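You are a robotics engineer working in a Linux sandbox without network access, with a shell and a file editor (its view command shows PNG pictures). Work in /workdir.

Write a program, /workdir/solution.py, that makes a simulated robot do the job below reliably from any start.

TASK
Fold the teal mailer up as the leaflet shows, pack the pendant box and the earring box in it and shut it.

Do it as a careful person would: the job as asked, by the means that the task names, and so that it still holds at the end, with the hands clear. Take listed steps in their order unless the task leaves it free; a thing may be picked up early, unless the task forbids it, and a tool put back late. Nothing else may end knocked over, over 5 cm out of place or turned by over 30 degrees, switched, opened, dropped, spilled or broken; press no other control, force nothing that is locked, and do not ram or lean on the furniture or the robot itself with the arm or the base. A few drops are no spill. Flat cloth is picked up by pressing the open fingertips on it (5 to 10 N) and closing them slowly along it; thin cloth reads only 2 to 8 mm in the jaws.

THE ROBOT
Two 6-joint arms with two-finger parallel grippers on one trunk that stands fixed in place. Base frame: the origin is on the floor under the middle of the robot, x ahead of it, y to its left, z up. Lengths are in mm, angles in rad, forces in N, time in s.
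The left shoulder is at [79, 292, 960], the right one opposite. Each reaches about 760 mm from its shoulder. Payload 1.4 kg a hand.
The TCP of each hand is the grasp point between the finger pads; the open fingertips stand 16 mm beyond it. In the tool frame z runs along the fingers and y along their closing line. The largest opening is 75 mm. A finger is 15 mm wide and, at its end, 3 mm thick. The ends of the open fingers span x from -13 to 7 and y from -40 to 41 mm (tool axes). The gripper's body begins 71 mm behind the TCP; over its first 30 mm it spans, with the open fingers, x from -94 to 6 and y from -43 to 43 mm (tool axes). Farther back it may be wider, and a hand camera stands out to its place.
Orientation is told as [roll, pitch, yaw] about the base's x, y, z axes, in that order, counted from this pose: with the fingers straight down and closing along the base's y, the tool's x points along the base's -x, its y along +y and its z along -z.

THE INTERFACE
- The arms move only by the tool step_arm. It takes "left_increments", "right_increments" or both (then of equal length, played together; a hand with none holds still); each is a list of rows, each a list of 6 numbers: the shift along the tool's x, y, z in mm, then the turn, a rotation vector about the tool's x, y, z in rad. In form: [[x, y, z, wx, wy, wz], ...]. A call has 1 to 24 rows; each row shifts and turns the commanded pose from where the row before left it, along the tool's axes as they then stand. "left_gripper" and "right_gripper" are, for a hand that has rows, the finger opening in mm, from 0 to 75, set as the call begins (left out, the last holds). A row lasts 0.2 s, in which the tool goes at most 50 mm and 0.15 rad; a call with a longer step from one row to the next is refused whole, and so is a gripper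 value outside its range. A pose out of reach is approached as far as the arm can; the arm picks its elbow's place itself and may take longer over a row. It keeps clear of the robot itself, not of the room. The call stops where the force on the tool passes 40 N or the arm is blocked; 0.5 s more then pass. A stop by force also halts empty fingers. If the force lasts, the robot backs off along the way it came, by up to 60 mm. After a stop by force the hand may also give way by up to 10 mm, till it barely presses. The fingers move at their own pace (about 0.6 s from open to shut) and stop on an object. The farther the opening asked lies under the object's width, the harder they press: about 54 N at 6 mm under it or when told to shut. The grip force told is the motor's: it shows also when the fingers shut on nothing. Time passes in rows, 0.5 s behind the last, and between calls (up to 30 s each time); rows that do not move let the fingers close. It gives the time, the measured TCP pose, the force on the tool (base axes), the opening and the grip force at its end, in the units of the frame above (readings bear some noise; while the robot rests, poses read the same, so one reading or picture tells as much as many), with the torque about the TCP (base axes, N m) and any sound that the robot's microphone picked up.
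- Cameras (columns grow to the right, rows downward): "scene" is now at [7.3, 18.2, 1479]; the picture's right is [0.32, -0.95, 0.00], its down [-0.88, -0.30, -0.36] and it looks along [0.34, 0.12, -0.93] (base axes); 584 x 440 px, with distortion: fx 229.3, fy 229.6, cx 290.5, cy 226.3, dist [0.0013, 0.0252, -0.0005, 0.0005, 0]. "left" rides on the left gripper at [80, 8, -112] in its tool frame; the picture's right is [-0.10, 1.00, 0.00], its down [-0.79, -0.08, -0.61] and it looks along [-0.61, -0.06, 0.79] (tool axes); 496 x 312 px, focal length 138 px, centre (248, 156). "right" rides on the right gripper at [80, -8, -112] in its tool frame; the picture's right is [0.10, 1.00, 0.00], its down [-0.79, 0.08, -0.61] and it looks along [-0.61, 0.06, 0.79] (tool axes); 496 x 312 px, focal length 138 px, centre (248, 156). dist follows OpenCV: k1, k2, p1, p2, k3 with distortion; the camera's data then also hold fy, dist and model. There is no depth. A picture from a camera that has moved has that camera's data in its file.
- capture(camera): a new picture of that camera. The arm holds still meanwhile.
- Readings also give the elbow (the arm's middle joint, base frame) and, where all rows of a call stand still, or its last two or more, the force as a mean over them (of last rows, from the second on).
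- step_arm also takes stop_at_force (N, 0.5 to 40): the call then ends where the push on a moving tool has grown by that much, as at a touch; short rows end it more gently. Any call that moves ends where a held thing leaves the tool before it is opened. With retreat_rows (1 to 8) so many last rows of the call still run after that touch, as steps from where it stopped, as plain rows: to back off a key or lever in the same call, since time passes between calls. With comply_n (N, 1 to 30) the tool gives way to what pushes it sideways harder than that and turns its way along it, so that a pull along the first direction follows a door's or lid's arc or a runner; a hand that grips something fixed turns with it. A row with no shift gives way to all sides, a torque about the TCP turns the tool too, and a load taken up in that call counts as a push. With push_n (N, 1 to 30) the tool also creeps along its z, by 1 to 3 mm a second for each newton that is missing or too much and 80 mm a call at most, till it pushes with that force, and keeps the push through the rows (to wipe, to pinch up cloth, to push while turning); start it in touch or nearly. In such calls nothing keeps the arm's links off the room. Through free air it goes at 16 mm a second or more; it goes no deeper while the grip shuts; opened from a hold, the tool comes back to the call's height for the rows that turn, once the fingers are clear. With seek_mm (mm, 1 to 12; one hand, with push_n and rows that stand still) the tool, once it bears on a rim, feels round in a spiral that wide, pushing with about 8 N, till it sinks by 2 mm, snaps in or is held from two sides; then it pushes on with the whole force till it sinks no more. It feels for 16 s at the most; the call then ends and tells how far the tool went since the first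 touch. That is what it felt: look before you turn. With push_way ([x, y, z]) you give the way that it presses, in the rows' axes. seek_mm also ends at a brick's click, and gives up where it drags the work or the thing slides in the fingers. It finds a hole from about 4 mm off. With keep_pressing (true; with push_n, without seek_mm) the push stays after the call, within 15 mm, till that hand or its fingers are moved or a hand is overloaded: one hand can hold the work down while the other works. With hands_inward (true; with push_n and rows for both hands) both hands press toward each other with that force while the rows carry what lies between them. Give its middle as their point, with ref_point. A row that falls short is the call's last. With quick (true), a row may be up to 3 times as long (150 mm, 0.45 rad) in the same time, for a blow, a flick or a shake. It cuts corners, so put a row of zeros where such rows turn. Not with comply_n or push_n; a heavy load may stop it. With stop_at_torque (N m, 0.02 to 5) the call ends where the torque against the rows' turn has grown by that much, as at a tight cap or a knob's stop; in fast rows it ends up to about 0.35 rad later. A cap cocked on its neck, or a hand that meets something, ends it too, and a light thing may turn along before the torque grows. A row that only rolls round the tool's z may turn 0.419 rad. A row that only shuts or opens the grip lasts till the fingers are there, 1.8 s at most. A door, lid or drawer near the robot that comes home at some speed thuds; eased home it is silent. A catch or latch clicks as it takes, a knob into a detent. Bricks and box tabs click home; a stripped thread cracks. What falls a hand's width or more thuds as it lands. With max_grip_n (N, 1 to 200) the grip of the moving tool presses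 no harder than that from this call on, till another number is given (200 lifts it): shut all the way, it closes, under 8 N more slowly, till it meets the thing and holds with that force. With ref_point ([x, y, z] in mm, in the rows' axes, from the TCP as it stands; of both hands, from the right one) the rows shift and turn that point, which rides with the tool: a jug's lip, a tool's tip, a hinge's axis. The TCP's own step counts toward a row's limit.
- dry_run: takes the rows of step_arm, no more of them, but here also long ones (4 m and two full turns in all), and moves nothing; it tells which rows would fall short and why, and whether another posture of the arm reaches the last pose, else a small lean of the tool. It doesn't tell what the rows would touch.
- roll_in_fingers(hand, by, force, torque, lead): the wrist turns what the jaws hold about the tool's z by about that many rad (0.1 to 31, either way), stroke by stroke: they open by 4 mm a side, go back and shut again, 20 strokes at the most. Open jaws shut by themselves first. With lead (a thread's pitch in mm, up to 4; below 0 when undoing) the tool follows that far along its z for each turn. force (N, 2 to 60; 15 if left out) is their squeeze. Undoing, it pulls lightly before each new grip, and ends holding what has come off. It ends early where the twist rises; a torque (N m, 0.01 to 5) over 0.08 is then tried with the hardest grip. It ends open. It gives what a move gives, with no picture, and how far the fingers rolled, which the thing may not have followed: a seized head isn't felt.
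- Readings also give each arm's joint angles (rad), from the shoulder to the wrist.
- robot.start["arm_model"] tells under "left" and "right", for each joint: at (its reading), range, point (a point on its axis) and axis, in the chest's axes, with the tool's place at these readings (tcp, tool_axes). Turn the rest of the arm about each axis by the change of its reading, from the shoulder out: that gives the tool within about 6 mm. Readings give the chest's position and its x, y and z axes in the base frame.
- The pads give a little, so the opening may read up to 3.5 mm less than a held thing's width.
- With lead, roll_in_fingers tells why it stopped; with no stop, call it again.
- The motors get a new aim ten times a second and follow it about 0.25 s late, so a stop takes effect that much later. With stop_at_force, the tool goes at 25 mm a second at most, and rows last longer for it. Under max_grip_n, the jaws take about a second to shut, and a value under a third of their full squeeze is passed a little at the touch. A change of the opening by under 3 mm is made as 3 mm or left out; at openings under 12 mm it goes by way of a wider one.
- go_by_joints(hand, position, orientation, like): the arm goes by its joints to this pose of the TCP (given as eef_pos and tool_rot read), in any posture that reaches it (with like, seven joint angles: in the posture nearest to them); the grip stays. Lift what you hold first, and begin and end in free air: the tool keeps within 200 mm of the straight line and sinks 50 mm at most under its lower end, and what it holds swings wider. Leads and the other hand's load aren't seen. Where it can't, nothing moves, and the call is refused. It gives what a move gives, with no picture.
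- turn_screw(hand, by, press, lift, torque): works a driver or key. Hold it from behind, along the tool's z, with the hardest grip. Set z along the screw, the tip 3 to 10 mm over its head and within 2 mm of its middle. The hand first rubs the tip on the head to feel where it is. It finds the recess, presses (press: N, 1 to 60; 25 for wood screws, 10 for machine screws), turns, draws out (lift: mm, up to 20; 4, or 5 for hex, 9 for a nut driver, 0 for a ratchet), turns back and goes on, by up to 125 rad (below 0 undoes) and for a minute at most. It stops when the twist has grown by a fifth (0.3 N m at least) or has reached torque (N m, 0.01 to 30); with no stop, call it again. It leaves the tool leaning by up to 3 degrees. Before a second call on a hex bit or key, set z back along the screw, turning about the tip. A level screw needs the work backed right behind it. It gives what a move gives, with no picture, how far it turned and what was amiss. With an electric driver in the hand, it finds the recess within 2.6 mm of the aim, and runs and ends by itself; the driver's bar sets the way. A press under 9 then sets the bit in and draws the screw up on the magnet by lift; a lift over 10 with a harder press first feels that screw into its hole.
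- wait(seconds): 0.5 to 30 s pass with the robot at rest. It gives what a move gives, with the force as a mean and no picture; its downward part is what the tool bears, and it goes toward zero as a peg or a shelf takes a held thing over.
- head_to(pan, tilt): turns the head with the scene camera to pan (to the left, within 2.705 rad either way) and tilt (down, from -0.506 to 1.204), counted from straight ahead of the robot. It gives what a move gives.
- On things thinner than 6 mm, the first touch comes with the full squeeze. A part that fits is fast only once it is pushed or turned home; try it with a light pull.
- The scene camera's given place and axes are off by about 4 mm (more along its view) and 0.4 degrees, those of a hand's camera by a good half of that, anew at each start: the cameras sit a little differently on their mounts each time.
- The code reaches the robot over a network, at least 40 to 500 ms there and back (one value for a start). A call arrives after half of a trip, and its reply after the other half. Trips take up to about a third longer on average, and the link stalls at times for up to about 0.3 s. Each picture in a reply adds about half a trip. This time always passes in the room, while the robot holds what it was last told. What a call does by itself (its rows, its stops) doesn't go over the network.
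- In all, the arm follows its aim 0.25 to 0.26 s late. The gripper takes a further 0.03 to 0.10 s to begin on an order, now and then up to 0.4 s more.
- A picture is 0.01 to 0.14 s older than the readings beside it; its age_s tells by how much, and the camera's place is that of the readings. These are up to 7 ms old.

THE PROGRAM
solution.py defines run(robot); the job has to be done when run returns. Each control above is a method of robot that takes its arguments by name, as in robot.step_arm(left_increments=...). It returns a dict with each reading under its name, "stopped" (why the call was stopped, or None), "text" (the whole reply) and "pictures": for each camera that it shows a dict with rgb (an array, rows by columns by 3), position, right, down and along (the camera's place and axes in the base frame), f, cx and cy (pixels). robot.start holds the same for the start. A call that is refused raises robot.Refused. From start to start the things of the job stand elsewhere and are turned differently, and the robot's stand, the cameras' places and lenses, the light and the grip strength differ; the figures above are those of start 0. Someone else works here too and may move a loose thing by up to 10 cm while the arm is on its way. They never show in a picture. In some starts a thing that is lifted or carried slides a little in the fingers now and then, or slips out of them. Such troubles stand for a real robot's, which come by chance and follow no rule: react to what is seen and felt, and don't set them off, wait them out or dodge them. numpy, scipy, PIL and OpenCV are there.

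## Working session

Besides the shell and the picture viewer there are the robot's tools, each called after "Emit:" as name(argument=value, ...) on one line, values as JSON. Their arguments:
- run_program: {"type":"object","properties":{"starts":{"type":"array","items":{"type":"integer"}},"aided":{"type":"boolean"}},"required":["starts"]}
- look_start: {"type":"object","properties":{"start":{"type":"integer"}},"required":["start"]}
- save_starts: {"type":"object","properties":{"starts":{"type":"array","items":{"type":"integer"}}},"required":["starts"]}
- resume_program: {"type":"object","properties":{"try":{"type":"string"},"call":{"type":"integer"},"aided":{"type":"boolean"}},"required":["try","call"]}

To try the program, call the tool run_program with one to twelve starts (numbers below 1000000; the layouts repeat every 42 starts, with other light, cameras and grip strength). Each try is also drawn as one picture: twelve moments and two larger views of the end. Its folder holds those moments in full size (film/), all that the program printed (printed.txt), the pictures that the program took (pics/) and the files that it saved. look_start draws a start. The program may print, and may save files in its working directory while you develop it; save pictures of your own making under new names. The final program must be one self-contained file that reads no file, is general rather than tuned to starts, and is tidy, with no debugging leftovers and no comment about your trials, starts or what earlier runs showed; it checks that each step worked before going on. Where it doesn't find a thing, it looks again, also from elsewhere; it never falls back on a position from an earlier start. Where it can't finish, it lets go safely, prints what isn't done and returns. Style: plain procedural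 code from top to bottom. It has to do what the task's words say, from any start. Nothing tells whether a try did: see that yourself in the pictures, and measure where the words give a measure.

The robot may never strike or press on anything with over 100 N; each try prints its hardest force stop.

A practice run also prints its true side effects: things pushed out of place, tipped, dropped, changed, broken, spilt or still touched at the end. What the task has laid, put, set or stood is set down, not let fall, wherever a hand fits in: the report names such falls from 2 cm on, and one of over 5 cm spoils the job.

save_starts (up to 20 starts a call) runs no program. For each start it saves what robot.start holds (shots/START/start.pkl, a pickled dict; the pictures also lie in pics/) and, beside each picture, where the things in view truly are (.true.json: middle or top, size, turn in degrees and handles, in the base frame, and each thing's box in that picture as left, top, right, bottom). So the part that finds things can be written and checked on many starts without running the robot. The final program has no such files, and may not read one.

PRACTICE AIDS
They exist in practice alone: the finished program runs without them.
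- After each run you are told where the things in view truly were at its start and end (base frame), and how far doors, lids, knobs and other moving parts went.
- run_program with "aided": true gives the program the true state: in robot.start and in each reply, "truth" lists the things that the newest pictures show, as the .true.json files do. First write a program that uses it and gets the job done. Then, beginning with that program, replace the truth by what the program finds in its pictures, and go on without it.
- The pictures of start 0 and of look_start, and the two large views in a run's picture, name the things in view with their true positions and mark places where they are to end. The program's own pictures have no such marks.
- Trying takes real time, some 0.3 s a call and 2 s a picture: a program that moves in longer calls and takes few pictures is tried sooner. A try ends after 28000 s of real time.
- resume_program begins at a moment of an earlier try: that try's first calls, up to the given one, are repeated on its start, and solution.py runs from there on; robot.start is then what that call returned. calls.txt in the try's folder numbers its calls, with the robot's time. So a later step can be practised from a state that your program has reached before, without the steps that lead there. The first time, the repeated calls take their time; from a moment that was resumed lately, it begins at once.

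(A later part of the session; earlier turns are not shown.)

```bash
cd /workdir; cat main.py dev.py
```

```text
from pack import *


# ---------------------------------------------------------------- the job

# Where both hands get at the flat blank, at the tray and at its lid.
FLAT_PLACE, TRAY_PLACE, LID_PLACE = (395, 45, -69), (420, 45, -78), (435, 50, -79)


class Unfinished(Exception):
    """A part of the job that could not be done."""


def begin(robot):
    S.clear()
    S.update(robot=robot, x=np.r_[380, 70, -45, np.zeros(SIZE - 3)], P=np.diag(DOUBT ** 2), edge=np.array([1.0, 0, 0]),
             things={}, load={}, carried={}, hold={}, lost=set(), seat={}, latched=set())
    note(robot.start)
    S['aim'], S['sent'] = dict(S['q']), dict(S['q'])
    S['trail'], S['bias'] = ({hand: np.zeros(6) for hand in HANDS} for _ in range(2))
    S['goal'] = {hand: (where(hand), np.zeros(6)) for hand in HANDS}
    S['opening'] = {hand: 75.0 for hand in HANDS}


def survey():
    """Find the flat blank and what stands round it, and learn where the hands and their cameras truly are."""
    views = []
    for yaw, y in ((-40, 280), (30, 280), (0, 200), (-70, 330)):
        for hand in HANDS:
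            travel(hand, pose(stance(yaw * SIDE[hand]), [320, y * SIDE[hand], 1040]), 75)
        views += pictures()
        if len(views) > 3:
            S['x'] = locate(views, np.r_[380, 70, -45, np.zeros(SIZE - 3)], np.array([260, 300, 180]))
            S['x'] = fit(views, S['x'], S['P'] + np.diag(WANDER ** 2))[0]
            if find_room(views):
                break
    seen = {hand: [] for hand in HANDS}
    for k, spot in enumerate((60, 0, 90)):
        for hand in HANDS:
            seen[hand].append(overlook(hand, apply(mailer(), [-SIDE[hand] * spot, 30 * SIDE[hand], 0]), 170 - 35 * k, seen[hand]))
        close = pictures()
        for view in close[:2] if k == 0 else ():
            part, S['x'][part], S['P'][np.ix_(part, part)] = seat_camera(view)
        estimate(close)
        report(())
    S['x'][PLAY] = 0
    find_room(views)
    S['surveyed'] = S['matched'].sum() > 0.5 * S['seen'].sum() and all(name in S['things'] for name in ITEMS)


def free_place(target):
    """The place nearest to target at which the mailer lies on the table, clear of other things."""
    def judge(figures):
        shapes = shape(dict(zip(('x', 'y', 'yaw'), figures.T)))
        pins = inland(apply(mailer(figures), [(125, 0, 0), (-125, 0, 0), (0, -30, 0)])).min(1)
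        ends = apply(mailer(figures), [(-265, 0, 8), (265, 0, 8)])
        scoops = np.min([box_distance(ends, *thing) for thing in S['things'].values()], (0, 2)) + 99 * (angle('back wall') < 60)
        free = np.minimum(card_room(shapes), 14) + np.minimum(pins - 40, 0) + 0.5 * np.minimum(scoops - 30, 0)
        return free - 0.2 * np.linalg.norm((figures - target) * [1.3, 1, 5], axis=1)

    return search(np.subtract(target, (70, 90, 15)), np.add(target, (70, 90, 15)), judge, 300, 5, target)[0]


def bring_to(target):
    """Slide the mailer to a good place for the work to come. Tells whether it lay there already."""
    place = free_place(target)
    near = np.linalg.norm((S['x'][:3] - place) * [1, 0.6, 3]) < 25
    if not near:
        slide(place)
    return near


def relocate(judge, target):
    """Slide the mailer to a place round target at which judge gives a clearly better mark. Tells whether there was one."""
    here, mark, best = S['x'][:3].copy(), judge() + 4, None
    for offset in ((0, 0, 0), (0, 0, 12), (-25, 0, 0), (25, 0, 0), (0, 35, 0), (0, -35, 0), (0, 0, -10), (-20, 20, 20)):
        if mark < 4:
            S['x'][:3] = place = free_place(np.add(target, offset))
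            there = judge()
            if there > mark and np.linalg.norm((place - here) * [1, 1, 3]) > 15:
                mark, best = there, place
    S['x'][:3] = here
    if best is not None:
        slide(best)
    return best is not None


def work(hand, make_job, place=TRAY_PLACE):
    """Do a fold; where the hands cannot get at it, slide the mailer to a better place first."""
    if not fold(hand, make_job, 0):
        relocate(lambda: ease(hand, make_job()), place)
        if not fold(hand, make_job, 12):
            raise Trouble('the hands cannot get at the ' + make_job()['panel'])


def lift(name, place=FLAT_PLACE):
    def plan():
        return max((plan_lever(hand, name) for hand in HANDS), key=lambda plan: plan[0])

    mark, hand, figures = plan()
    debug('plan lever', name, mark)
    if mark < 4 and relocate(lambda: plan()[0] - 4, place):
        mark, hand, figures = plan()
    if mark < -12:
        raise Trouble('no hand can get at the ' + name)
    lever(name, hand, figures)


def raise_front():
    if angle('front wall') < 17 and S.setdefault('levered', []).count('front wall') < 3 or angle('front wall') < 12:
        S['levered'].append('front wall')
        lift('front wall')
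    else:
        work('right', front_job, FLAT_PLACE)


def raise_back():
    if angle('back wall') > 30:
        work('left', back_job, FLAT_PLACE)
    elif angle('left lid wing') < 12 and angle('back wall') < 12:
        lift('left lid wing')
    else:
        work('left', scoop_job, FLAT_PLACE)


def flatten(side):
    """A lid wing that stands forward would catch the side wall as it is rolled."""
    S['working'] = [side + ' lid wing']
    stage('flatten the %s lid wing' % side, lambda: angle(side + ' lid wing') < 7, lambda: work(side, lambda: flatten_job(side), FLAT_PLACE), 3, lambda: True)


def fold_ears(side, least):
    def fold_ear(name):
        wall = BLANK[name][0]
        work(side, lambda: upright_job(wall, side) if angle(wall) < 58 else ear_job(name))

    for name in (side + ' back ear', side + ' front ear'):
        set_crease(name, least, lambda: fold_ear(name), 6, 66)


def ears_in(side):
    """Look from above whether both ears of this side stand clear of its wall."""
    ears = [side + ' back ear', side + ' front ear']
    overlook(side, apply(mailer(), [-105 * SIDE[side], 0, 30]), 125)
    look(*ears)
    return min(map(angle, ears)) >= 66


def roll_side(side):
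    """Roll a side wall over the ears; first set right what has sprung back or been knocked."""
    flatten(side)
    if angle(side + ' outer wall') > 36:
        for wall in ('back wall', 'front wall'):
            if angle(wall) < 88 and not rolled(other(side)):
                work(side, lambda: upright_job(wall, side))
        work(side, lambda: bite_job(side))
    elif angle(side + ' outer wall') < 12 and raised(side + ' inner wall') < 9:
        lift(side + ' inner wall', TRAY_PLACE)
    elif ears_in(side):
        work(side, lambda: side_job(side))
    else:
        fold_ears(side, 70)


def fold_flaps(tuck, wings):
    set_crease('tuck flap', tuck, lambda: work('left', tuck_job, LID_PLACE), 4, 38)
    for side in HANDS:
        set_crease(side + ' lid wing', wings, lambda: work(side, lambda: wing_job(side), LID_PLACE), 5, 70)


def shut_lid():
    if angle('lid') > 55 and angle('tuck flap') > 88:
        work('left', home_job)
    elif angle('lid') > 25:
        work('left', tuck_job, LID_PLACE)
    else:
        fold_flaps(42, 72)
        work('right', shut_job, LID_PLACE)


def back_off(hand):
    """Take a hand off whatever it touches, wherever it has stopped."""
    S['hold'].pop(hand, None)
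    T, width = where(hand), S['reply'][hand + '_width']
    if hand not in S['load'] and S['reply'][hand + '_grasp_force'] > 4 and width > 1.5:
        move(hand, T, grip=min(width + 16, 75), max_grip_n=200, rest=1)
    if np.linalg.norm((T - home(hand))[:3, 3]) > 25:
        goal = shift(0, 0, 45) @ T if hand in S['load'] else shift(0, 0, 15) @ T @ shift(0, 0, -35)
        crowded = arm_gap(hand, joints_for(hand, goal), S['q'][other(hand)]) < 5
        try:
            move(hand, shift(0, 45 * SIDE[hand] * crowded) @ goal, speed=30 if crowded else 12)
        except Trouble:
            S['lost'].add(hand)


def recover():
    """After a mishap, take the hands off and see anew how things stand."""
    lost = [name for name, (hand, _) in S['carried'].items() if abs(S['reply'][hand + '_width'] - 2 * ITEMS[name][1] - 1) > 7]
    for name in lost:
        release(name)
    for hand in sorted(HANDS, key=lambda hand: hand in S['hold']):
        back_off(hand)
    look()
    for hand in HANDS:
        if hand not in S['load']:
            overlook(hand, apply(mailer(), [-60 * SIDE[hand], 30, 40]), 170)
    look(*S['working'])
    for name in lost:
        seek(name, S['things'][name][0][:2, 3], 150)


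def stage(what, done, step, tries, enough=None):
    """Repeat a step till it has done its work."""
    for _ in range(tries):
        if done():
            return
        try:
            if S.pop('upset', False):
                recover()
            if not done():
                step()
        except (Trouble, S['robot'].Refused, np.linalg.LinAlgError) as trouble:
            print('While trying to %s: %s.' % (what, trouble))
            S['upset'] = True
    if not (enough or done)():
        raise Unfinished(what)


def set_crease(name, least, step, tries=4, enough=None):
    S['working'] = [name]
    stage('fold the ' + name, lambda: raised(name) >= least, step, tries, lambda: raised(name) >= (enough or least))


def fold_tray():
    S['working'] = []
    stage('slide the blank within reach', lambda: S.get('placed'), lambda: S.update(placed=bring_to(FLAT_PLACE)), 3, lambda: True)
    for name in ('right inner wall', 'left inner wall', 'left lid wing'):
        set_crease(name, 13, lambda: lift(name), 8, 10)
    for wall, step in (('front wall', raise_front), ('back wall', raise_back)):
        set_crease(wall, 72, step, 14)
        set_crease(wall, 85, step, 2, 72)
    set_crease('front wall', 62, raise_front)
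    flatten('left')
    stage('slide the tray within reach', lambda: S.get('turned'), lambda: S.update(turned=bring_to(TRAY_PLACE)), 3, lambda: True)
    for side in HANDS:
        fold_ears(side, 76)
    for side in HANDS:
        S['working'] = [side + ' outer wall']
        stage('roll the %s wall' % side, lambda: rolled(side), lambda: roll_side(side), 10)


def pack_boxes():
    def find_both():
        park('left')
        for name in ITEMS:
            seek(name, S['things'][name][0][:2, 3], 70)
        S['found'] = True

    S['working'] = []
    stage('find the boxes', lambda: S.get('found'), find_both, 3)
    stage('pack the boxes', lambda: not S['carried'] and all(map(in_tray, ITEMS)), pack_step, 20)
    for name in ITEMS:
        S['things'].pop(name, None)


def shut_mailer():
    fold_flaps(46, 80)
    S['working'] = ['lid', 'tuck flap']
    stage('shut the lid', lambda: angle('lid') > 85, shut_lid, 8)


def withdraw():
    for name in list(S['carried']):
        put(name)
    for hand in HANDS:
        park(hand)
    S['withdrawn'] = True


def run(robot):
    begin(robot)
    try:
        S['working'] = []
        stage('find the mailer and the boxes', lambda: S.get('surveyed'), survey, 3)
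        fold_tray()
        pack_boxes()
        shut_mailer()
        print('The mailer is folded, packed and shut.')
    except Unfinished as what:
        print('Not done: could not %s, nor go on to the steps after it.' % what)
    stage('take the hands clear', lambda: S.get('withdrawn'), withdraw, 4, lambda: True)
from main import *
import sys, pickle, os, time
np.set_printoptions(precision=1, suppress=True, linewidth=200)
FAKE = os.environ.get('FAKE')
def debug(*a): print('%6.1f' % S['reply']['clock'], *[round(x, 1) if isinstance(x, float) else x for x in a])
def described(T):
    T = inv(mailer()) @ T; u = -T[:3, 2]; lean = np.degrees(np.arccos(np.clip(u[2], -1, 1))); to = np.degrees(np.arctan2(u[1], u[0]))
    R = turn(2, to) @ turn(1, -lean) @ turn(2, -to) @ T
    return '(%.0f %.0f %.0f|y%.0f l%.0f>%.0f)' % (*T[:3, 3], np.degrees(np.arctan2(-R[1, 0], -R[0, 0])), lean, to)
def short(n): return ''.join(w[0] for w in n.split())
def changes():
    "what has truly changed since it was last told"
    out = []
    for n in NAMES[1:]:
        t = S['true'].get('teal mailer ' + n)
        if t and abs(t['now'] - S['told'].get(n, 0)) >= 1.5: S['told'][n] = t['now']; out.append('%s %.0f' % (short(n), t['now']))
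    m = S['true'].get('teal mailer')
    if m:
        p = np.array([*m['centre'], m['yaw'], m['tilt']])
        if np.abs(p - S['told'].get('at', 0)).max() >= 2: S['told']['at'] = p; out.append('at %d,%d,%d,%d t%d' % tuple(p))
    return ' '.join(out)
def report(loose):
    if FAKE or not S['true']: return
    bad = ['%s %.0f(%.0f)' % (short(n), angle(n), S['fresh']['teal mailer ' + n]['now']) for n in NAMES[1:] if 'teal mailer ' + n in S['fresh'] and abs(angle(n) - S['fresh']['teal mailer ' + n]['now']) > 4]
    m = S['true'].get('teal mailer'); c = changes()
    d = S['x'][:3] - [*m['centre'][:2], m['yaw']] if m else S['x'][:3] * 0
    moved = np.abs(d - S.get('offset', 99)).max() > 2.5
    if moved: S['offset'] = d
    if bad or c or moved or S['matched'].sum() < .65 * S['seen'].sum(): debug('  look %d/%d' % (S['matched'].sum(), S['seen'].sum()), c, 'off %s' % d if moved else '', 'WRONG ' + ' '.join(bad) if bad else '')
    S['log'].append(dict(tag='estimate', loose=loose, x=S['x'].copy(), P=S['P'].copy()))
    for n in NAMES[1:] if S.get('cheat') else ():
        t = S['fresh'].get('teal mailer ' + n)
        if t and abs(angle(n) - t['now']) > 6: S['x'][SLOT[n]] = t['now']
    S['fresh'] = {}
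def true_things():
    T = S['true']
    for n, key in (('order board', 'board'), ('mailer leaflet', 'leaflet'), ('pendant box', 'pendant box'), ('earring box', 'earring box')):
        if n in T: S['things'][key] = shift(*T[n]['centre']) @ turn(2, T[n]['yaw']), np.array(T[n]['size']) / 2
    if 'mailer leaflet' in T:
        t = T['mailer leaflet']
        S['things']['leaflet'] = shift(*t['centre']) @ turn(2, t['yaw']) @ turn(0, 54) @ shift(0, 0, -58), np.array([210, 164, 60.])
    if 'order board' not in T and 'pendant box' in T and 'earring box' in T and 'board' not in S['things']:
        a, b = np.array(T['pendant box']['centre']), np.array(T['earring box']['centre'])
        S['things']['board'] = shift(*(a + b)[:2] / 2, 746) @ turn(2, np.degrees(np.arctan2(*(a - b)[1::-1]))), np.array([100, 60, 6.])
def peek(hand, name, tell=True):
    if FAKE: S['true'].setdefault('teal mailer ' + name, {'now': 0})
    if FAKE or not S['true']: return
    S['fresh'] = {}; S['robot'].capture(camera=hand)
    if 'teal mailer ' + name not in S['fresh']: S['robot'].capture(camera='scene')
    if 'teal mailer ' + name not in S['fresh']: S['robot'].capture(camera=other(hand))
    c = tell and changes()
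    if c: print('         peek', c)
    S['fresh'] = {}
class Counted:
    def __init__(s, r): s.r = r
    def __getattr__(s, k):
        v = getattr(s.r, k)
        if k in ('start', 'Refused'): return v
        def call(**a):
            S['calls'] += 1
            r = v(**a)
            if FAKE: return r
            with open('texts.txt', 'a') as f: print('##', S['calls'], k, {n: len(x) if 'increm' in n else x for n, x in a.items()}, '\n' + r['text'], file=f)
            for l in r['text'].split('\n'):
                if any(w in l.lower() for w in ('click', 'sound', 'thud')): debug('SOUND', l)
            if k == 'capture':
                new = {t['name']: t for t in r.get('truth') or []}; S['true'].update(new); S['fresh'].update(new)
                S['log'].append(dict(tag='pic', cam=a['camera'], pic=r['pictures'][a['camera']], truth=r.get('truth'), q=dict(S['q']), x=S['x'].copy(), seat=dict(S['seat']), r={k: v for k, v in S['reply'].items() if k != 'pictures'}))
            return r
        return call
def item_truth(name):
    t = S['fresh'].get(name)
    return t and (t['centre'], t['yaw'], t['tilt'])
if FAKE:
    def look(*loose, by=None, otherwise=None): pass
    def survey():
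        m = S['true']['teal mailer']; S['x'][:3] = *m['centre'][:2], m['yaw']; true_things(); S['surveyed'] = True
        import pickle; S['edge'], wall = pickle.load(open('/workdir/rooms.pkl', 'rb'))[int(FAKE) % 42]; S['things'].update(wall)
    def spotted(views, name, near, reach): return True
    def find_board(*a): pass
    def pictures(*a): return []
begin0, stage0, run0 = begin, stage, run
def begin(robot):
    if not FAKE: sys.stdout = open('out.txt', 'w', buffering=1)
    if 'STATE' in globals(): return resume(robot)
    begin0(Counted(robot))
    S.update(calls=0, log=[], told={}, fresh={}, passed=set())
    S['true'] = {t['name']: t for t in robot.start.get('truth') or []}
def checkpoint(name=''):
    "the state, to be embedded for resume_program"
    state = {k: v for k, v in S.items() if k not in ('robot', 'log')}
    state['reply'] = {k: v for k, v in S['reply'].items() if k not in ('pictures', 'truth')}
    if not FAKE: pickle.dump(state, open('state_%d.pkl' % S['calls'], 'wb'))
    debug('==', S['calls'], name)
DEPTH, COUNT, LIMIT = [0], {}, 1800
def stage(what, done, step, tries, enough=None):
    def marked():
        checkpoint(what)
        if S['reply']['clock'] > LIMIT and 'clear' not in what: raise Unfinished('finish in time')
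        step()
    top = DEPTH[0] == 0
    if top:
        COUNT[what] = COUNT.get(what, 0) + 1
        key = what + (str(COUNT[what]) if COUNT[what] > 1 else '')
        if key in S['passed'] or what == 'flatten the left lid wing' and 'flatten the lid wing' in S['passed']: return
    DEPTH[0] += 1
    try: stage0(what, done, marked, tries, enough)
    finally: DEPTH[0] -= 1
    if top: S['passed'].add(key)
def resume(robot):
    import base64
    def fits(entry):
        st = robot.start
        if 'left_eef_pos' in st: return abs(st['clock'] - entry[0])
        return min(abs(p['f'] - entry[1][n][0]) + abs(p['cx'] - entry[1][n][1]) + abs(p['cy'] - entry[1][n][2]) for n, p in st['pictures'].items())
    entry = STATE[0] if FAKE or len(STATE) == 1 else min(STATE, key=fits)
    S.update(pickle.loads(base64.b64decode(entry[2])), robot=Counted(robot), log=[])
    print('resumed at', S['calls'], S['reply']['clock'], list(robot.start)[:4])
    if 'latched' not in S:
        S['latched'] = {side for side in HANDS if 'roll the %s wall' % side in S['passed']}
        S['passed'].discard('fold the left lid wing2')
        if 'roll the left wall' in S['passed']: S['passed'].add('fold the left lid wing')
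    if FAKE:
        robot.G = globals(); robot.T = {h: forward(h, S['sent'][h]) for h in HANDS}; robot.w = dict(S['opening']); note(robot.reply())
    elif 'left_eef_pos' in robot.start: note(robot.start)
def run(robot):
    t = time.time()
    try: run0(robot)
    except Exception:
        import traceback; traceback.print_exc(file=sys.stdout)
    if S['true'] and not FAKE: S['told'] = {}; look()
    debug('END real %d cpu %d' % (time.time() - t, time.process_time()))
    if not FAKE: pickle.dump(S['log'], open('log.pkl', 'wb'))
```

```bash
cd /workdir; sed -n 1,430p ops.py
```

```text
from things import *


# ---------------------------------------------------------------- holding and sliding the card

FINGERTIP = np.array([(x, y, 0) for x in (-6, 6) for y in (-2.6, 2.6)])
ELASTIC = 14.5  # degrees that a crease bends before it takes a set
SIDE_WALLS = family('left outer wall') + family('right outer wall') + [name for name in NAMES if 'ear' in name]
STRIP = {'left': ((-150, -30), (-106, 30)), 'right': ((106, -30), (150, 30))}
CLAMP, PROP, ANYWHERE = ((-90, -55), (90, -48)), ((-90, 52), (90, 70)), ((-150, -105), (150, 205))
PIN, FORK_OPEN = 44, 32  # the openings of fingers that pin the card, and that slip over its edge
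SET = 0.625  # the share of a further bend that stays


def short(n): return ''.join(w[0] for w in n.split())


def look(*loose, by=HANDS, otherwise=None):
    estimate(pictures((*by, 'scene')), loose, otherwise)
    report(loose)


def look_again(hand):
    """With a hand about to touch the card: correct the estimate, and make sure that the card is still where it was."""
    before = S['x'][:3].copy()
    look(by=[hand])
    if np.linalg.norm((S['x'][:3] - before) * [1, 1, 2]) > 25:
        raise Trouble('the mailer has been moved')


def lead(R, direction):
    """How far the fingertips stand out from their middle in this direction."""
    return (FINGERTIP @ np.swapaxes(R[..., :3, :3], -1, -2) * np.asarray(direction)[..., None, :]).sum(-1).max(-1)


def set_after(bent):
    """Where a crease comes to rest after it was bent so far."""
    return SET * (bent - ELASTIC)


def pause(seconds):
    drive({hand: S['aim'][hand] for hand in HANDS}, rest=int(5 * seconds))


def home(hand):
    return pose(stance(-35 * SIDE[hand]), [300, 320 * SIDE[hand], 970])


def let_go(hand):
    """Take a holding hand off the card."""
    if S['hold'].pop(hand, None) is not None:
        clamped = S['opening'][hand] == 0
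        move(hand, S['goal'][hand][0], speed=20, grip=24 if clamped else None, max_grip_n=200)
        move(hand, shift(0, 0, 14) @ S['goal'][hand][0] @ shift(0, 0, -35 if clamped else -20), speed=25)


def park(hand):
    let_go(hand)
    if np.linalg.norm((S['goal'][hand][0] - home(hand))[:3, 3]) > 5:
        travel(hand, home(hand))


def approach(hand, path, opening):
    """Bring a hand to the start of a path; the other goes home if it is idle and stands in the way."""
    let_go(hand)
    if other(hand) not in S['hold'] and arm_gap(hand, joints_for(hand, path), S['q'][other(hand)]).min() < 30:
        park(other(hand))
    travel(hand, path[0], opening)


def overlook(hand, point, away=130, unlike=()):
    """Point the open hand at a place, in a stance unlike those given."""
    R = stances(2500, 50)
    paths = pose(R, point - away * R[:, :3, 2])[:, None]
    cost = sum((3 * np.exp(np.trace(T[:3, :3].T @ R[:, :3, :3], axis1=1, axis2=2) - 2) for T in unlike), 2 * R[:, 2, 2])
    approach(hand, paths[rate(hand, paths, 75, None, cost, S['q'][other(hand)], ()).argmax()], 75)
    return where(hand)


def lying():
    """The panels that lie flat on the table."""
    return [name for name, frame in zip(NAMES, panels(shape({'tilt': 0}))) if frame[2, 2] > 0.996 and frame[2, 3] < TABLE + 8]


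def rolled(side):
    return side in S['latched']


def pin_paths(contacts, shapes):
    """The half open fingers come down to these poses in the mailer's frame and stay there through these shapes."""
    contact = mailer(shapes) @ contacts[:, None]
    return np.concatenate([shift(0, 0, 14) @ contact[:, :1] @ shift(0, 0, -15), contact], 1)


def plan_pin(hand, spots, shapes, beside=None, apart=None, loads=None):
    """The best way to pin the card within spots (low, high), clear of these shapes and of the other arm's joints meanwhile.
    loads are places and forces in the mailer's frame that are not to turn it."""
    shapes, flat = np.vstack([shape(), shapes]), lying()
    beside = None if beside is None else np.vstack([beside[:1], beside[:1], beside])

    def contacts(figures):
        R = stance(figures[:, 0], figures[:, 0], figures[:, 1])
        return pose(R, np.c_[figures[:, 2:], 2 * CARD + lead(R, [0, 0, -1])])

    def judge(figures):
        paths, spot = pin_paths(contacts(figures), shapes), np.c_[figures[:, 2:], 0 * figures[:, 0]]
        tips = apply(contacts(figures), [[0, -PIN / 2, 0], [0, PIN / 2, 0]])
        inside = np.max([depth_in(name, apply(inv(FLAT[INDEX[name]]), tips)) for name in flat], 0).min(1)
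        cost = 0.05 * np.abs(figures[:, 1]) + 0.15 * np.maximum(np.abs(figures[:, 1]) - 30, 0) + np.maximum(11 - inside, 0)
        cost += np.maximum(20 + PIN / 2 - inland(paths[..., :3, 3]).min(1), 0)
        if apart is None:
            cost += 0.03 * np.abs(figures[:, 2:] - np.mean(spots, 0)).sum(1)
        else:
            cost += 0.15 * np.maximum(200 - np.linalg.norm(figures[:, 2:] - apart, axis=1), 0)
        if loads is not None:
            cost += 0.03 * np.maximum(np.abs(np.cross(loads[0] - spot[:, None], loads[1])[..., 2]).max(1) - 240, 0)
        return rate(hand, paths, PIN, np.vstack([shape(), shapes]), cost, beside, flat)

    figures, mark = search([-220, -50, *spots[0]], [220, 50, *spots[1]], judge, 800, 6)
    return mark, contacts(figures[None])[0]


def bed(hand, contact, force):
    """Press both fingertips down at this pose. Gives the pose at the height and slant at which they truly bear."""
    for asked in (min(force, 9), force, force):
        move(hand, contact, [0, 0, -asked], speed=6)
        felt = where(hand)
        slant = unit(np.cross(contact[:3, 1], [0, 0, 1])) * (felt[2, 1] - contact[2, 1])
        contact = pose(twist([0, 0, 0, *slant]) @ contact, apply(contact, [0, 0, (inv(contact) @ felt)[2, 3] - 0.04 * asked]))
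    return contact


def pin(hand, place, force):
    """Pin the card with two fingertips at this pose in its frame."""
    approach(hand, pin_paths(place[None], shape()[None])[0], PIN)
    look_again(hand)
    contact = mailer() @ place
    settle(hand, shift(0, 0, 6) @ contact, tries=1)
    move(hand, contact, speed=6)
    felt = bed(hand, contact, force)
    move(hand, felt, [0, 0, -force], speed=6)
    debug('pin', hand, described(where(hand)), S['reply'][hand + '_force'], 'dz %.1f roll %.1f' % (felt[2, 3] - contact[2, 3], 57 * (felt[2, 1] - contact[2, 1])))
    S['hold'][hand] = place
    S['x'][19:22] = 0


def plan_clamp(hand, shapes, beside=None):
    """The best way to take the front wall between the fingers, clear of these shapes and of the other arm's joints meanwhile."""
    shapes = np.vstack([shape(), shape(), shapes])
    beside = None if beside is None else np.vstack([beside[:1], beside[:1], beside])

    def contacts(figures):
        way, slant, along = figures.T
        local = shift(63, along) @ turn(2, slant) @ shift(-30) @ turn(1, -90) @ turn(2, 90 * np.sign(way))
        return inv(mailer()) @ panel('front wall') @ local

    def judge(figures):
        paths = mailer(shapes) @ contacts(figures)[:, None]
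        paths[:, 0] = paths[:, 0] @ shift(0, 0, -48)
        cost = 0.03 * np.abs(figures[:, 1]) + 0.3 * np.maximum(26 - np.abs(figures[:, 2]), 0) + 0.02 * (65 + SIDE[hand] * figures[:, 2])
        return rate(hand, paths, 24, shapes, cost, beside, ['front wall'])

    figures, mark = search([-1, -45, -65], [1, 45, 65], judge, 200, 4)
    return mark, contacts(figures[None])[0]


def clamp(hand, place):
    """Hold the tray by its front wall."""
    approach(hand, np.array([mailer() @ place @ shift(0, 0, -48), mailer() @ place]), 24)
    look_again(hand)
    contact = mailer() @ place
    settle(hand, contact @ shift(0, 0, -40))
    move(hand, contact, speed=10)
    move(hand, contact, grip=0, max_grip_n=40, rest=5)
    S['hold'][hand] = place
    debug('clamp', hand, described(where(hand)), S['reply'][hand + '_force'], S['reply'][hand + '_width'], S['reply'][hand + '_grasp_force'])
    if not 0.8 < S['reply'][hand + '_width'] < 6:
        raise Trouble('the %s hand missed the front wall' % hand)


def plan_prop(hand, shapes, beside=None):
    """The best way to set the shut fingers behind the back wall, clear of these shapes and of the other arm's joints meanwhile."""
    job = dict(panel='back wall', bends={'tilt': np.zeros(2)})
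    shapes = np.vstack([shape(), shapes])
    beside = None if beside is None else np.vstack([beside[:1], beside])

    def contacts(figures):
        return push_paths(job, np.c_[figures[:, :3], np.zeros((len(figures), 7)), figures[:, 3:]])

    def judge(figures):
        paths, flank = contacts(figures)
        cost = 0.6 * np.maximum(flank.max(1) - 2, 0) + 0.1 * np.abs(figures[:, 3]) + 0.1 * (102 - figures[:, 4])
        return rate(hand, paths[:, np.minimum(np.arange(len(shapes)), 1)], 0, shapes, cost, beside, ['back wall'])

    figures, mark = search([-180, -180, 0, -55, 75], [180, 180, 80, 55, 102], judge, 1500, 8)
    return mark, inv(mailer()) @ contacts(figures[None])[0][0, 1]


def prop(hand, place):
    """Keep the tray from sliding backward."""
    approach(hand, np.array([mailer() @ shift(0, 14) @ place, mailer() @ place]), 0)
    look_again(hand)
    settle(hand, mailer() @ shift(0, 8) @ place)
    move(hand, mailer() @ shift(0, -2) @ place, speed=5)
    S['hold'][hand] = place
    debug('prop', hand, described(where(hand)))


HOLDS = {CLAMP: (plan_clamp, clamp), PROP: (plan_prop, prop)}


def still_holds(hand, places, shapes):
    """Whether this hand already holds the mailer in one of these places, clear of these shapes."""
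    if hand not in S['hold']:
        return False
    spot, q = S['hold'][hand][:2, 3], joints_for(hand, mailer(shapes) @ S['hold'][hand])
    there = any((np.abs(np.clip(spot, *spots) - spot) < 8).all() for spots in places)
    return there and room(hand, q, S['opening'][hand], shapes, NAMES) > 2


def toward(target, count=5, start=None):
    x = np.linspace(S['x'][:3] if start is None else start, target, count, axis=-2)
    return shape({'x': x[..., 0], 'y': x[..., 1], 'yaw': x[..., 2]})


def way_to(target, count=150):
    """A place to pass on the way to target (x, y, yaw), such that the card keeps off other things, and the room that leaves."""
    start = S['x'][:3]
    vias = start + RANDOM.uniform(0, 1, (count, 1)) * (target - start) + RANDOM.normal(0, [35, 35, 10], (count, 3))
    vias[0] = (start + target) / 2
    runs = np.concatenate([toward(vias), toward(target, start=vias)], 1)
    gone = np.cumsum(np.linalg.norm(np.diff(runs[..., :3], axis=1) * [1, 1, 3], axis=2), 1)
    rooms = card_room(runs)
    wanted = np.minimum(rooms[:, :1] + 0.25 * gone, rooms[:, -1:] + 0.25 * (gone[:, -1:] - gone))
    free = (rooms[:, 1:] - np.minimum(wanted, 35)).min(1)
    best = np.argmax(np.minimum(free, 0) - 0.05 * gone[:, -1])
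    return vias[best], free[best]


def resting(hand):
    """The pose aimed at, moved sideways to where the hand has come to rest."""
    return pose(S['goal'][hand][0], [*where(hand)[:2, 3], S['goal'][hand][0][2, 3]])


def haul(target):
    """Draw the tray to another place (x, y, yaw) by its front wall."""
    mark, place, hand = max(((*plan_clamp(hand, toward(target)), hand) for hand in HANDS), key=lambda plan: plan[0])
    if mark < -12:
        raise Trouble('no hand can draw the tray')
    park(other(hand))
    clamp(hand, place)
    move(hand, mailer(toward(target)) @ place, speed=10)
    S['x'][:3] = target
    look('x', 'y', 'yaw')


def slide(target, weight=9):
    """Slide the card to another place (x, y, yaw) under both hands."""
    if S['latched']:
        return haul(target)
    via, free = way_to(target)
    run = np.vstack([toward(via, 3), toward(target, 3, via)[1:]])
    first, right = plan_pin('right', ANYWHERE, run, apart=(-70, 40))
    second, left = plan_pin('left', ANYWHERE, run, joints_for('right', pin_paths(right[None], run)[0, 1:]), right[:2, 3])
    debug('slide', target, via, free, first, second)
    if min(first, second) < -12:
        raise Trouble('the hands cannot slide the mailer')
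    let_go('left')
    pin('right', right, weight)
    pin('left', left, weight)
    for place in (via, target, target, target):
        run = toward(place, 7)
        tracks = {hand: mailer(run) @ inv(mailer()) @ resting(hand) for hand in HANDS}
        q = {hand: joints_for(hand, tracks[hand]) for hand in HANDS}
        spare = np.min([arm_gap('left', q['left'], q['right']) - 8, *[np.minimum(q[hand] - LOW, HIGH - q[hand]).min(1) - 2 for hand in HANDS]], 0)
        count = np.cumprod(spare >= min(spare[0], 0)).sum()
        if count < 2:
            break
        pulls = {hand: 0.4 * weight * unit(np.gradient(tracks[hand][:count, :3, 3], axis=0)) - [0, 0, weight] for hand in HANDS}
        drive({hand: aim_along(hand, tracks[hand][:count], pulls[hand]) for hand in HANDS}, speed=14)
        S['x'][:3] = run[count - 1, :3]
        look('x', 'y', 'yaw')
        if np.linalg.norm((S['x'][:3] - target) * [1, 1, 3]) < 15:
            break
    for hand in HANDS:
        move(hand, resting(hand), [0, 0, -weight], speed=8)
    for hand in HANDS:
        let_go(hand)


# ---------------------------------------------------------------- lifting a flat flap

# For each flap that is lifted by a lever: how far out its edge lies, and the stretches of that edge where it may be gripped.
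EDGES = {'front wall': (62.5, [(-74, -26), (26, 74)]), 'left lid wing': (54, [(-11, -4)]),
         'left inner wall': (67.7, [(-36, -27), (27, 36)]), 'right inner wall': (67.7, [(-36, -27), (27, 36)])}


def raised(name):
    """The angle of a flap; a wall top and its inner wall count as one."""
    return angle(name) + (angle(name.replace('inner wall', 'wall top')) if 'inner' in name else 0)


def lever_paths(name, figures):
    """The open hand comes down astride a flap and rolls over its inner fingertip. Gives the paths and the flap's angles."""
    length, stretches = EDGES[name]
    hinged = name.replace('inner wall', 'wall top')
    F, first, span = panel(hinged, shape({hinged: 0, 'tilt': 0})), max(raised(name), 0), min(length + 13, 74)
    along, way, pitch, late, to = figures.T
    along, way = np.interp(along, np.sort(np.r_[0:len(stretches), 1:len(stretches) + 1]), np.ravel(stretches)), np.sign(way)
    bent = np.radians(np.linspace(first, to, 7, axis=1))
    x, z = length * np.cos(bent) + CARD * np.sin(bent) + span - length, length * np.sin(bent) - CARD * np.cos(bent) - CARD
    deep = z[:, :1] + 2 * CARD
    width = np.sqrt(x * x + z * z - deep * deep)
    roll = np.degrees(np.arctan2(z, x) - np.arctan2(deep, width))
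    pitch = pitch[:, None] + (late - pitch)[:, None] * np.linspace(0, 1, 7) ** 2
    inner = F @ shift(length - span, along[:, None], CARD + 6 * np.abs(np.sin(np.radians(pitch))))
    arc = inner @ turn(1, -roll) @ shift(width / 2) @ turn(0, pitch) @ stance(90 * way)[:, None]
    outer = shift(0, -way * span / 2, 0)
    touch = arc[:, 0] @ outer @ turn(0, -4 * way) @ inv(outer)
    landing = shift(*(7 * F[:3, 0])) @ touch
    return np.concatenate([np.stack([shift(0, 0, 25) @ landing, landing, touch], 1), arc], 1), outer[:, :3, 3], np.degrees(bent)


def plan_lever(hand, name):
    first = max(raised(name), 0)
    most = 50 if first < 6 else 60

    def judge(figures):
        paths, outer, bent = lever_paths(name, figures)
        along, way, pitch, late, to = figures.T
        cost = 0.3 * np.abs(pitch) + 0.1 * np.abs(late) + 0.3 * (most - to) + np.abs(along % 1 - 0.5)
        cost += np.maximum(14 - inland((paths[:, 1] @ shift(*outer.T))[:, :3, 3]), 0)
        shapes = shape({name: bent[np.argmax(to), [0, 0, 0, *range(7)]] - first + angle(name), 'tilt': 0})
        return rate(hand, paths, 2 * abs(outer[0, 1]) + 1, shapes, cost)

    figures, mark = search((0, -1, -6, -30, min(first + 30, 50)), (len(EDGES[name][1]), 1, 6, 30, most), judge, 300, 5)
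    return mark, hand, figures


def lever(name, hand, figures, weight=22):
    """Lift a flat flap with one hand: one fingertip pins the card down inside the crease,
    the other grips the flap's edge, and the hand rolls over the first."""
    path, outer, bent = (part[0] for part in lever_paths(name, figures[None]))
    span, down = 2 * abs(outer[1]), np.array([0, 0, -weight])
    approach(hand, path, span + 1)
    look_again(hand)
    path, outer, bent = (part[0] for part in lever_paths(name, figures[None]))
    above, landing, touch, arc = *path[:3], path[3:]
    inward = unit((touch - landing)[:3, 3])
    settle(hand, shift(0, 0, 7) @ landing)
    move(hand, shift(0, 0, -5) @ landing, speed=4)
    level = shift(0, 0, apply(where(hand) - landing, outer)[2] + 0.6)
    move(hand, [level @ landing, shift(*(3 * inward)) @ level @ touch], speed=4)
    off = (where(hand) - level @ touch)[:3, 3]
    felt = bed(hand, shift(*off[:2]) @ level @ arc[0], weight)
    slant = 57 * (felt[2, 1] - arc[0][2, 1]) * np.sign(outer[1])
    risen = apply(felt - level @ landing, outer)[2]
    arc = felt @ inv(arc[0]) @ arc
    for grip in EDGES[name][0] - 7 * ('inner' in name) + np.array([3.5, 0.4, -2.7]):
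        move(hand, arc[0], bearing(arc[0], -0.7 * outer, down), grip=grip, max_grip_n=20, speed=3)
        if S['reply'][hand + '_grasp_force'] > 7:
            break
    widths = [S['reply'][hand + '_width'], S['reply'][hand + '_grasp_force']]
    loads = np.array([bearing(T, -outer, share * down + inward) for T, share in zip(arc, (1, 1, 1, 1, 0.9, 0.75, 0.6))])
    for part in (slice(1, 4), slice(4, 7)):
        move(hand, arc[part], loads[part], speed=6)
        widths += [S['reply'][hand + '_width'], S['reply'][hand + '_grasp_force']]
    debug('lever', hand, short(name), 'to%d level %.1f slant %.1f risen %.1f' % (bent[-1], level[2, 3], slant, risen), off @ mailer()[:3, :3], np.array(widths))
    move(hand, shift(0, 0, 5) @ arc[-1], grip=span + 1, max_grip_n=200, speed=12)
    move(hand, shift(0, 0, 20) @ arc[-1] @ shift(0, 0, -25), speed=20)
    rest = max(set_after(bent[-1] - 4), bent[0])
    S['x'][SLOT[name]] += rest - bent[0]
    look(name, by=[hand])


# ---------------------------------------------------------------- bending creases by pushing
# A job tells the panel to push, the spots on the flat blank where to push it and where to pin the mailer meanwhile,
# the run of the creases' angles (the first is the one to be set) and the force that they take.

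def spun(R, vectors):
    """Stances turned about the room's axes by rotation vectors in degrees."""
    turns = Rotation.from_rotvec(np.radians(vectors).reshape(-1, 3)).as_matrix().reshape(vectors.shape[:-1] + (3, 3))
    return pose(turns @ R[..., :3, :3], np.zeros(3))


def push_paths(job, figures):
    """Paths that lead the shut fingers against a panel's outer face through the job's shapes, from a place clear of it.
    Also gives how much nearer than their tips the fingers come to the panel farther back."""
    name, f = job['panel'], figures[:, None]
    frames = panel(name, shape(job['bends']))
    t = np.linspace(0, 1, len(frames))[:, None]
    spin = np.degrees(Rotation.from_matrix(frames[1:, :3, :3] @ np.swapaxes(frames[:-1, :3, :3], 1, 2)).as_rotvec())
    spin = np.cumsum(np.vstack([np.zeros(3), spin]), 0)
    R = spun(stance(f[..., 0], f[..., 1], f[..., 2]), f[..., 3:4] * spin + f[..., 4:7] * t + f[..., 7:10] * 4 * t * (1 - t))
    spots = f[..., 10:12] + np.minimum(job.get('soon', 1) * t, 1) * job.get('inward', (0, 0))
    spots = apply(inv(FLAT[INDEX[name]]), np.concatenate([spots, 0 * spots[..., :1]], -1))
    local = inv(frames) @ pose(R, (frames @ shift(spots[..., 0], spots[..., 1]))[..., :3, 3])
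    balls = hand_balls(0)[:42]
    centres = apply(local, balls[:, :3])
    outside = np.maximum(-depth_in(name, centres), 0) * (np.arange(len(balls)) >= 6) * (not job.get('wide'))
    depth = np.where(outside < balls[:, 3], centres[..., 2] + CARD + np.sqrt(np.maximum(balls[:, 3] ** 2 - outside ** 2, 0)), 0)
    paths = frames @ shift(0, 0, -depth.max(-1)) @ local
    entry = mailer()[:3, :3] @ job['entry'] if 'entry' in job else -12 * frames[0, :3, 2]
    paths = np.concatenate([shift(*entry) @ paths[:, :1], paths], 1)
    sunk = np.maximum(TABLE + 1 - 3 * paths[..., 2, 2] + lead(paths, [0, 0, -1]) - paths[..., 2, 3], 0)
    paths[..., 2, 3] += sunk
    return paths, np.maximum((depth - 0.1 * balls[:, 2]).max(-1) - depth[..., :6].max(-1), sunk[:, 1:])


def push_forces(job):
    """The forces along a push: against the panel, and along it toward its crease."""
    frames = panel(job['panel'], shape(job['bends']))
    step = np.arange(len(frames))[:, None]
    normal, inward = (np.reshape(job.get(key, 0), (-1, 1)) for key in ('force', 'snug'))
    return normal * frames[:, :3, 2] * (step > 0) - inward * frames[:, :3, 0]


def plan_push(hand, job, beside=None, seed=None):
    """The best way for the shut fingers to do a job: its mark, its figures and its path through the job's shapes."""
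    shapes = np.vstack([shape({'tilt': 0}), shape(job['bends'])])
    low, high = np.sort(job['spots'], 0)

    def judge(figures):
        paths, flank = push_paths(job, figures)
        cost = 0.6 * np.maximum(flank.max(1) - job.get('flank', 6), 0) + 0.01 * np.abs(figures[:, 4:10]).sum(1)
        cost += 0.03 * np.abs(figures[:, 10:] - (low + high) / 2).sum(1)
        if 'under' in job:
            back = -paths[:, 1, :3, 2] @ mailer()[:3, :3]
            cost += 0.6 * np.maximum(np.degrees(np.arctan2(back[:, 2], back[:, :2] @ unit(job['entry'][:2]))) - job['under'], 0)
            cost += 2 * np.maximum(lead(paths[:, 1], [0, 0, 1]) - 3.2, 0)
```

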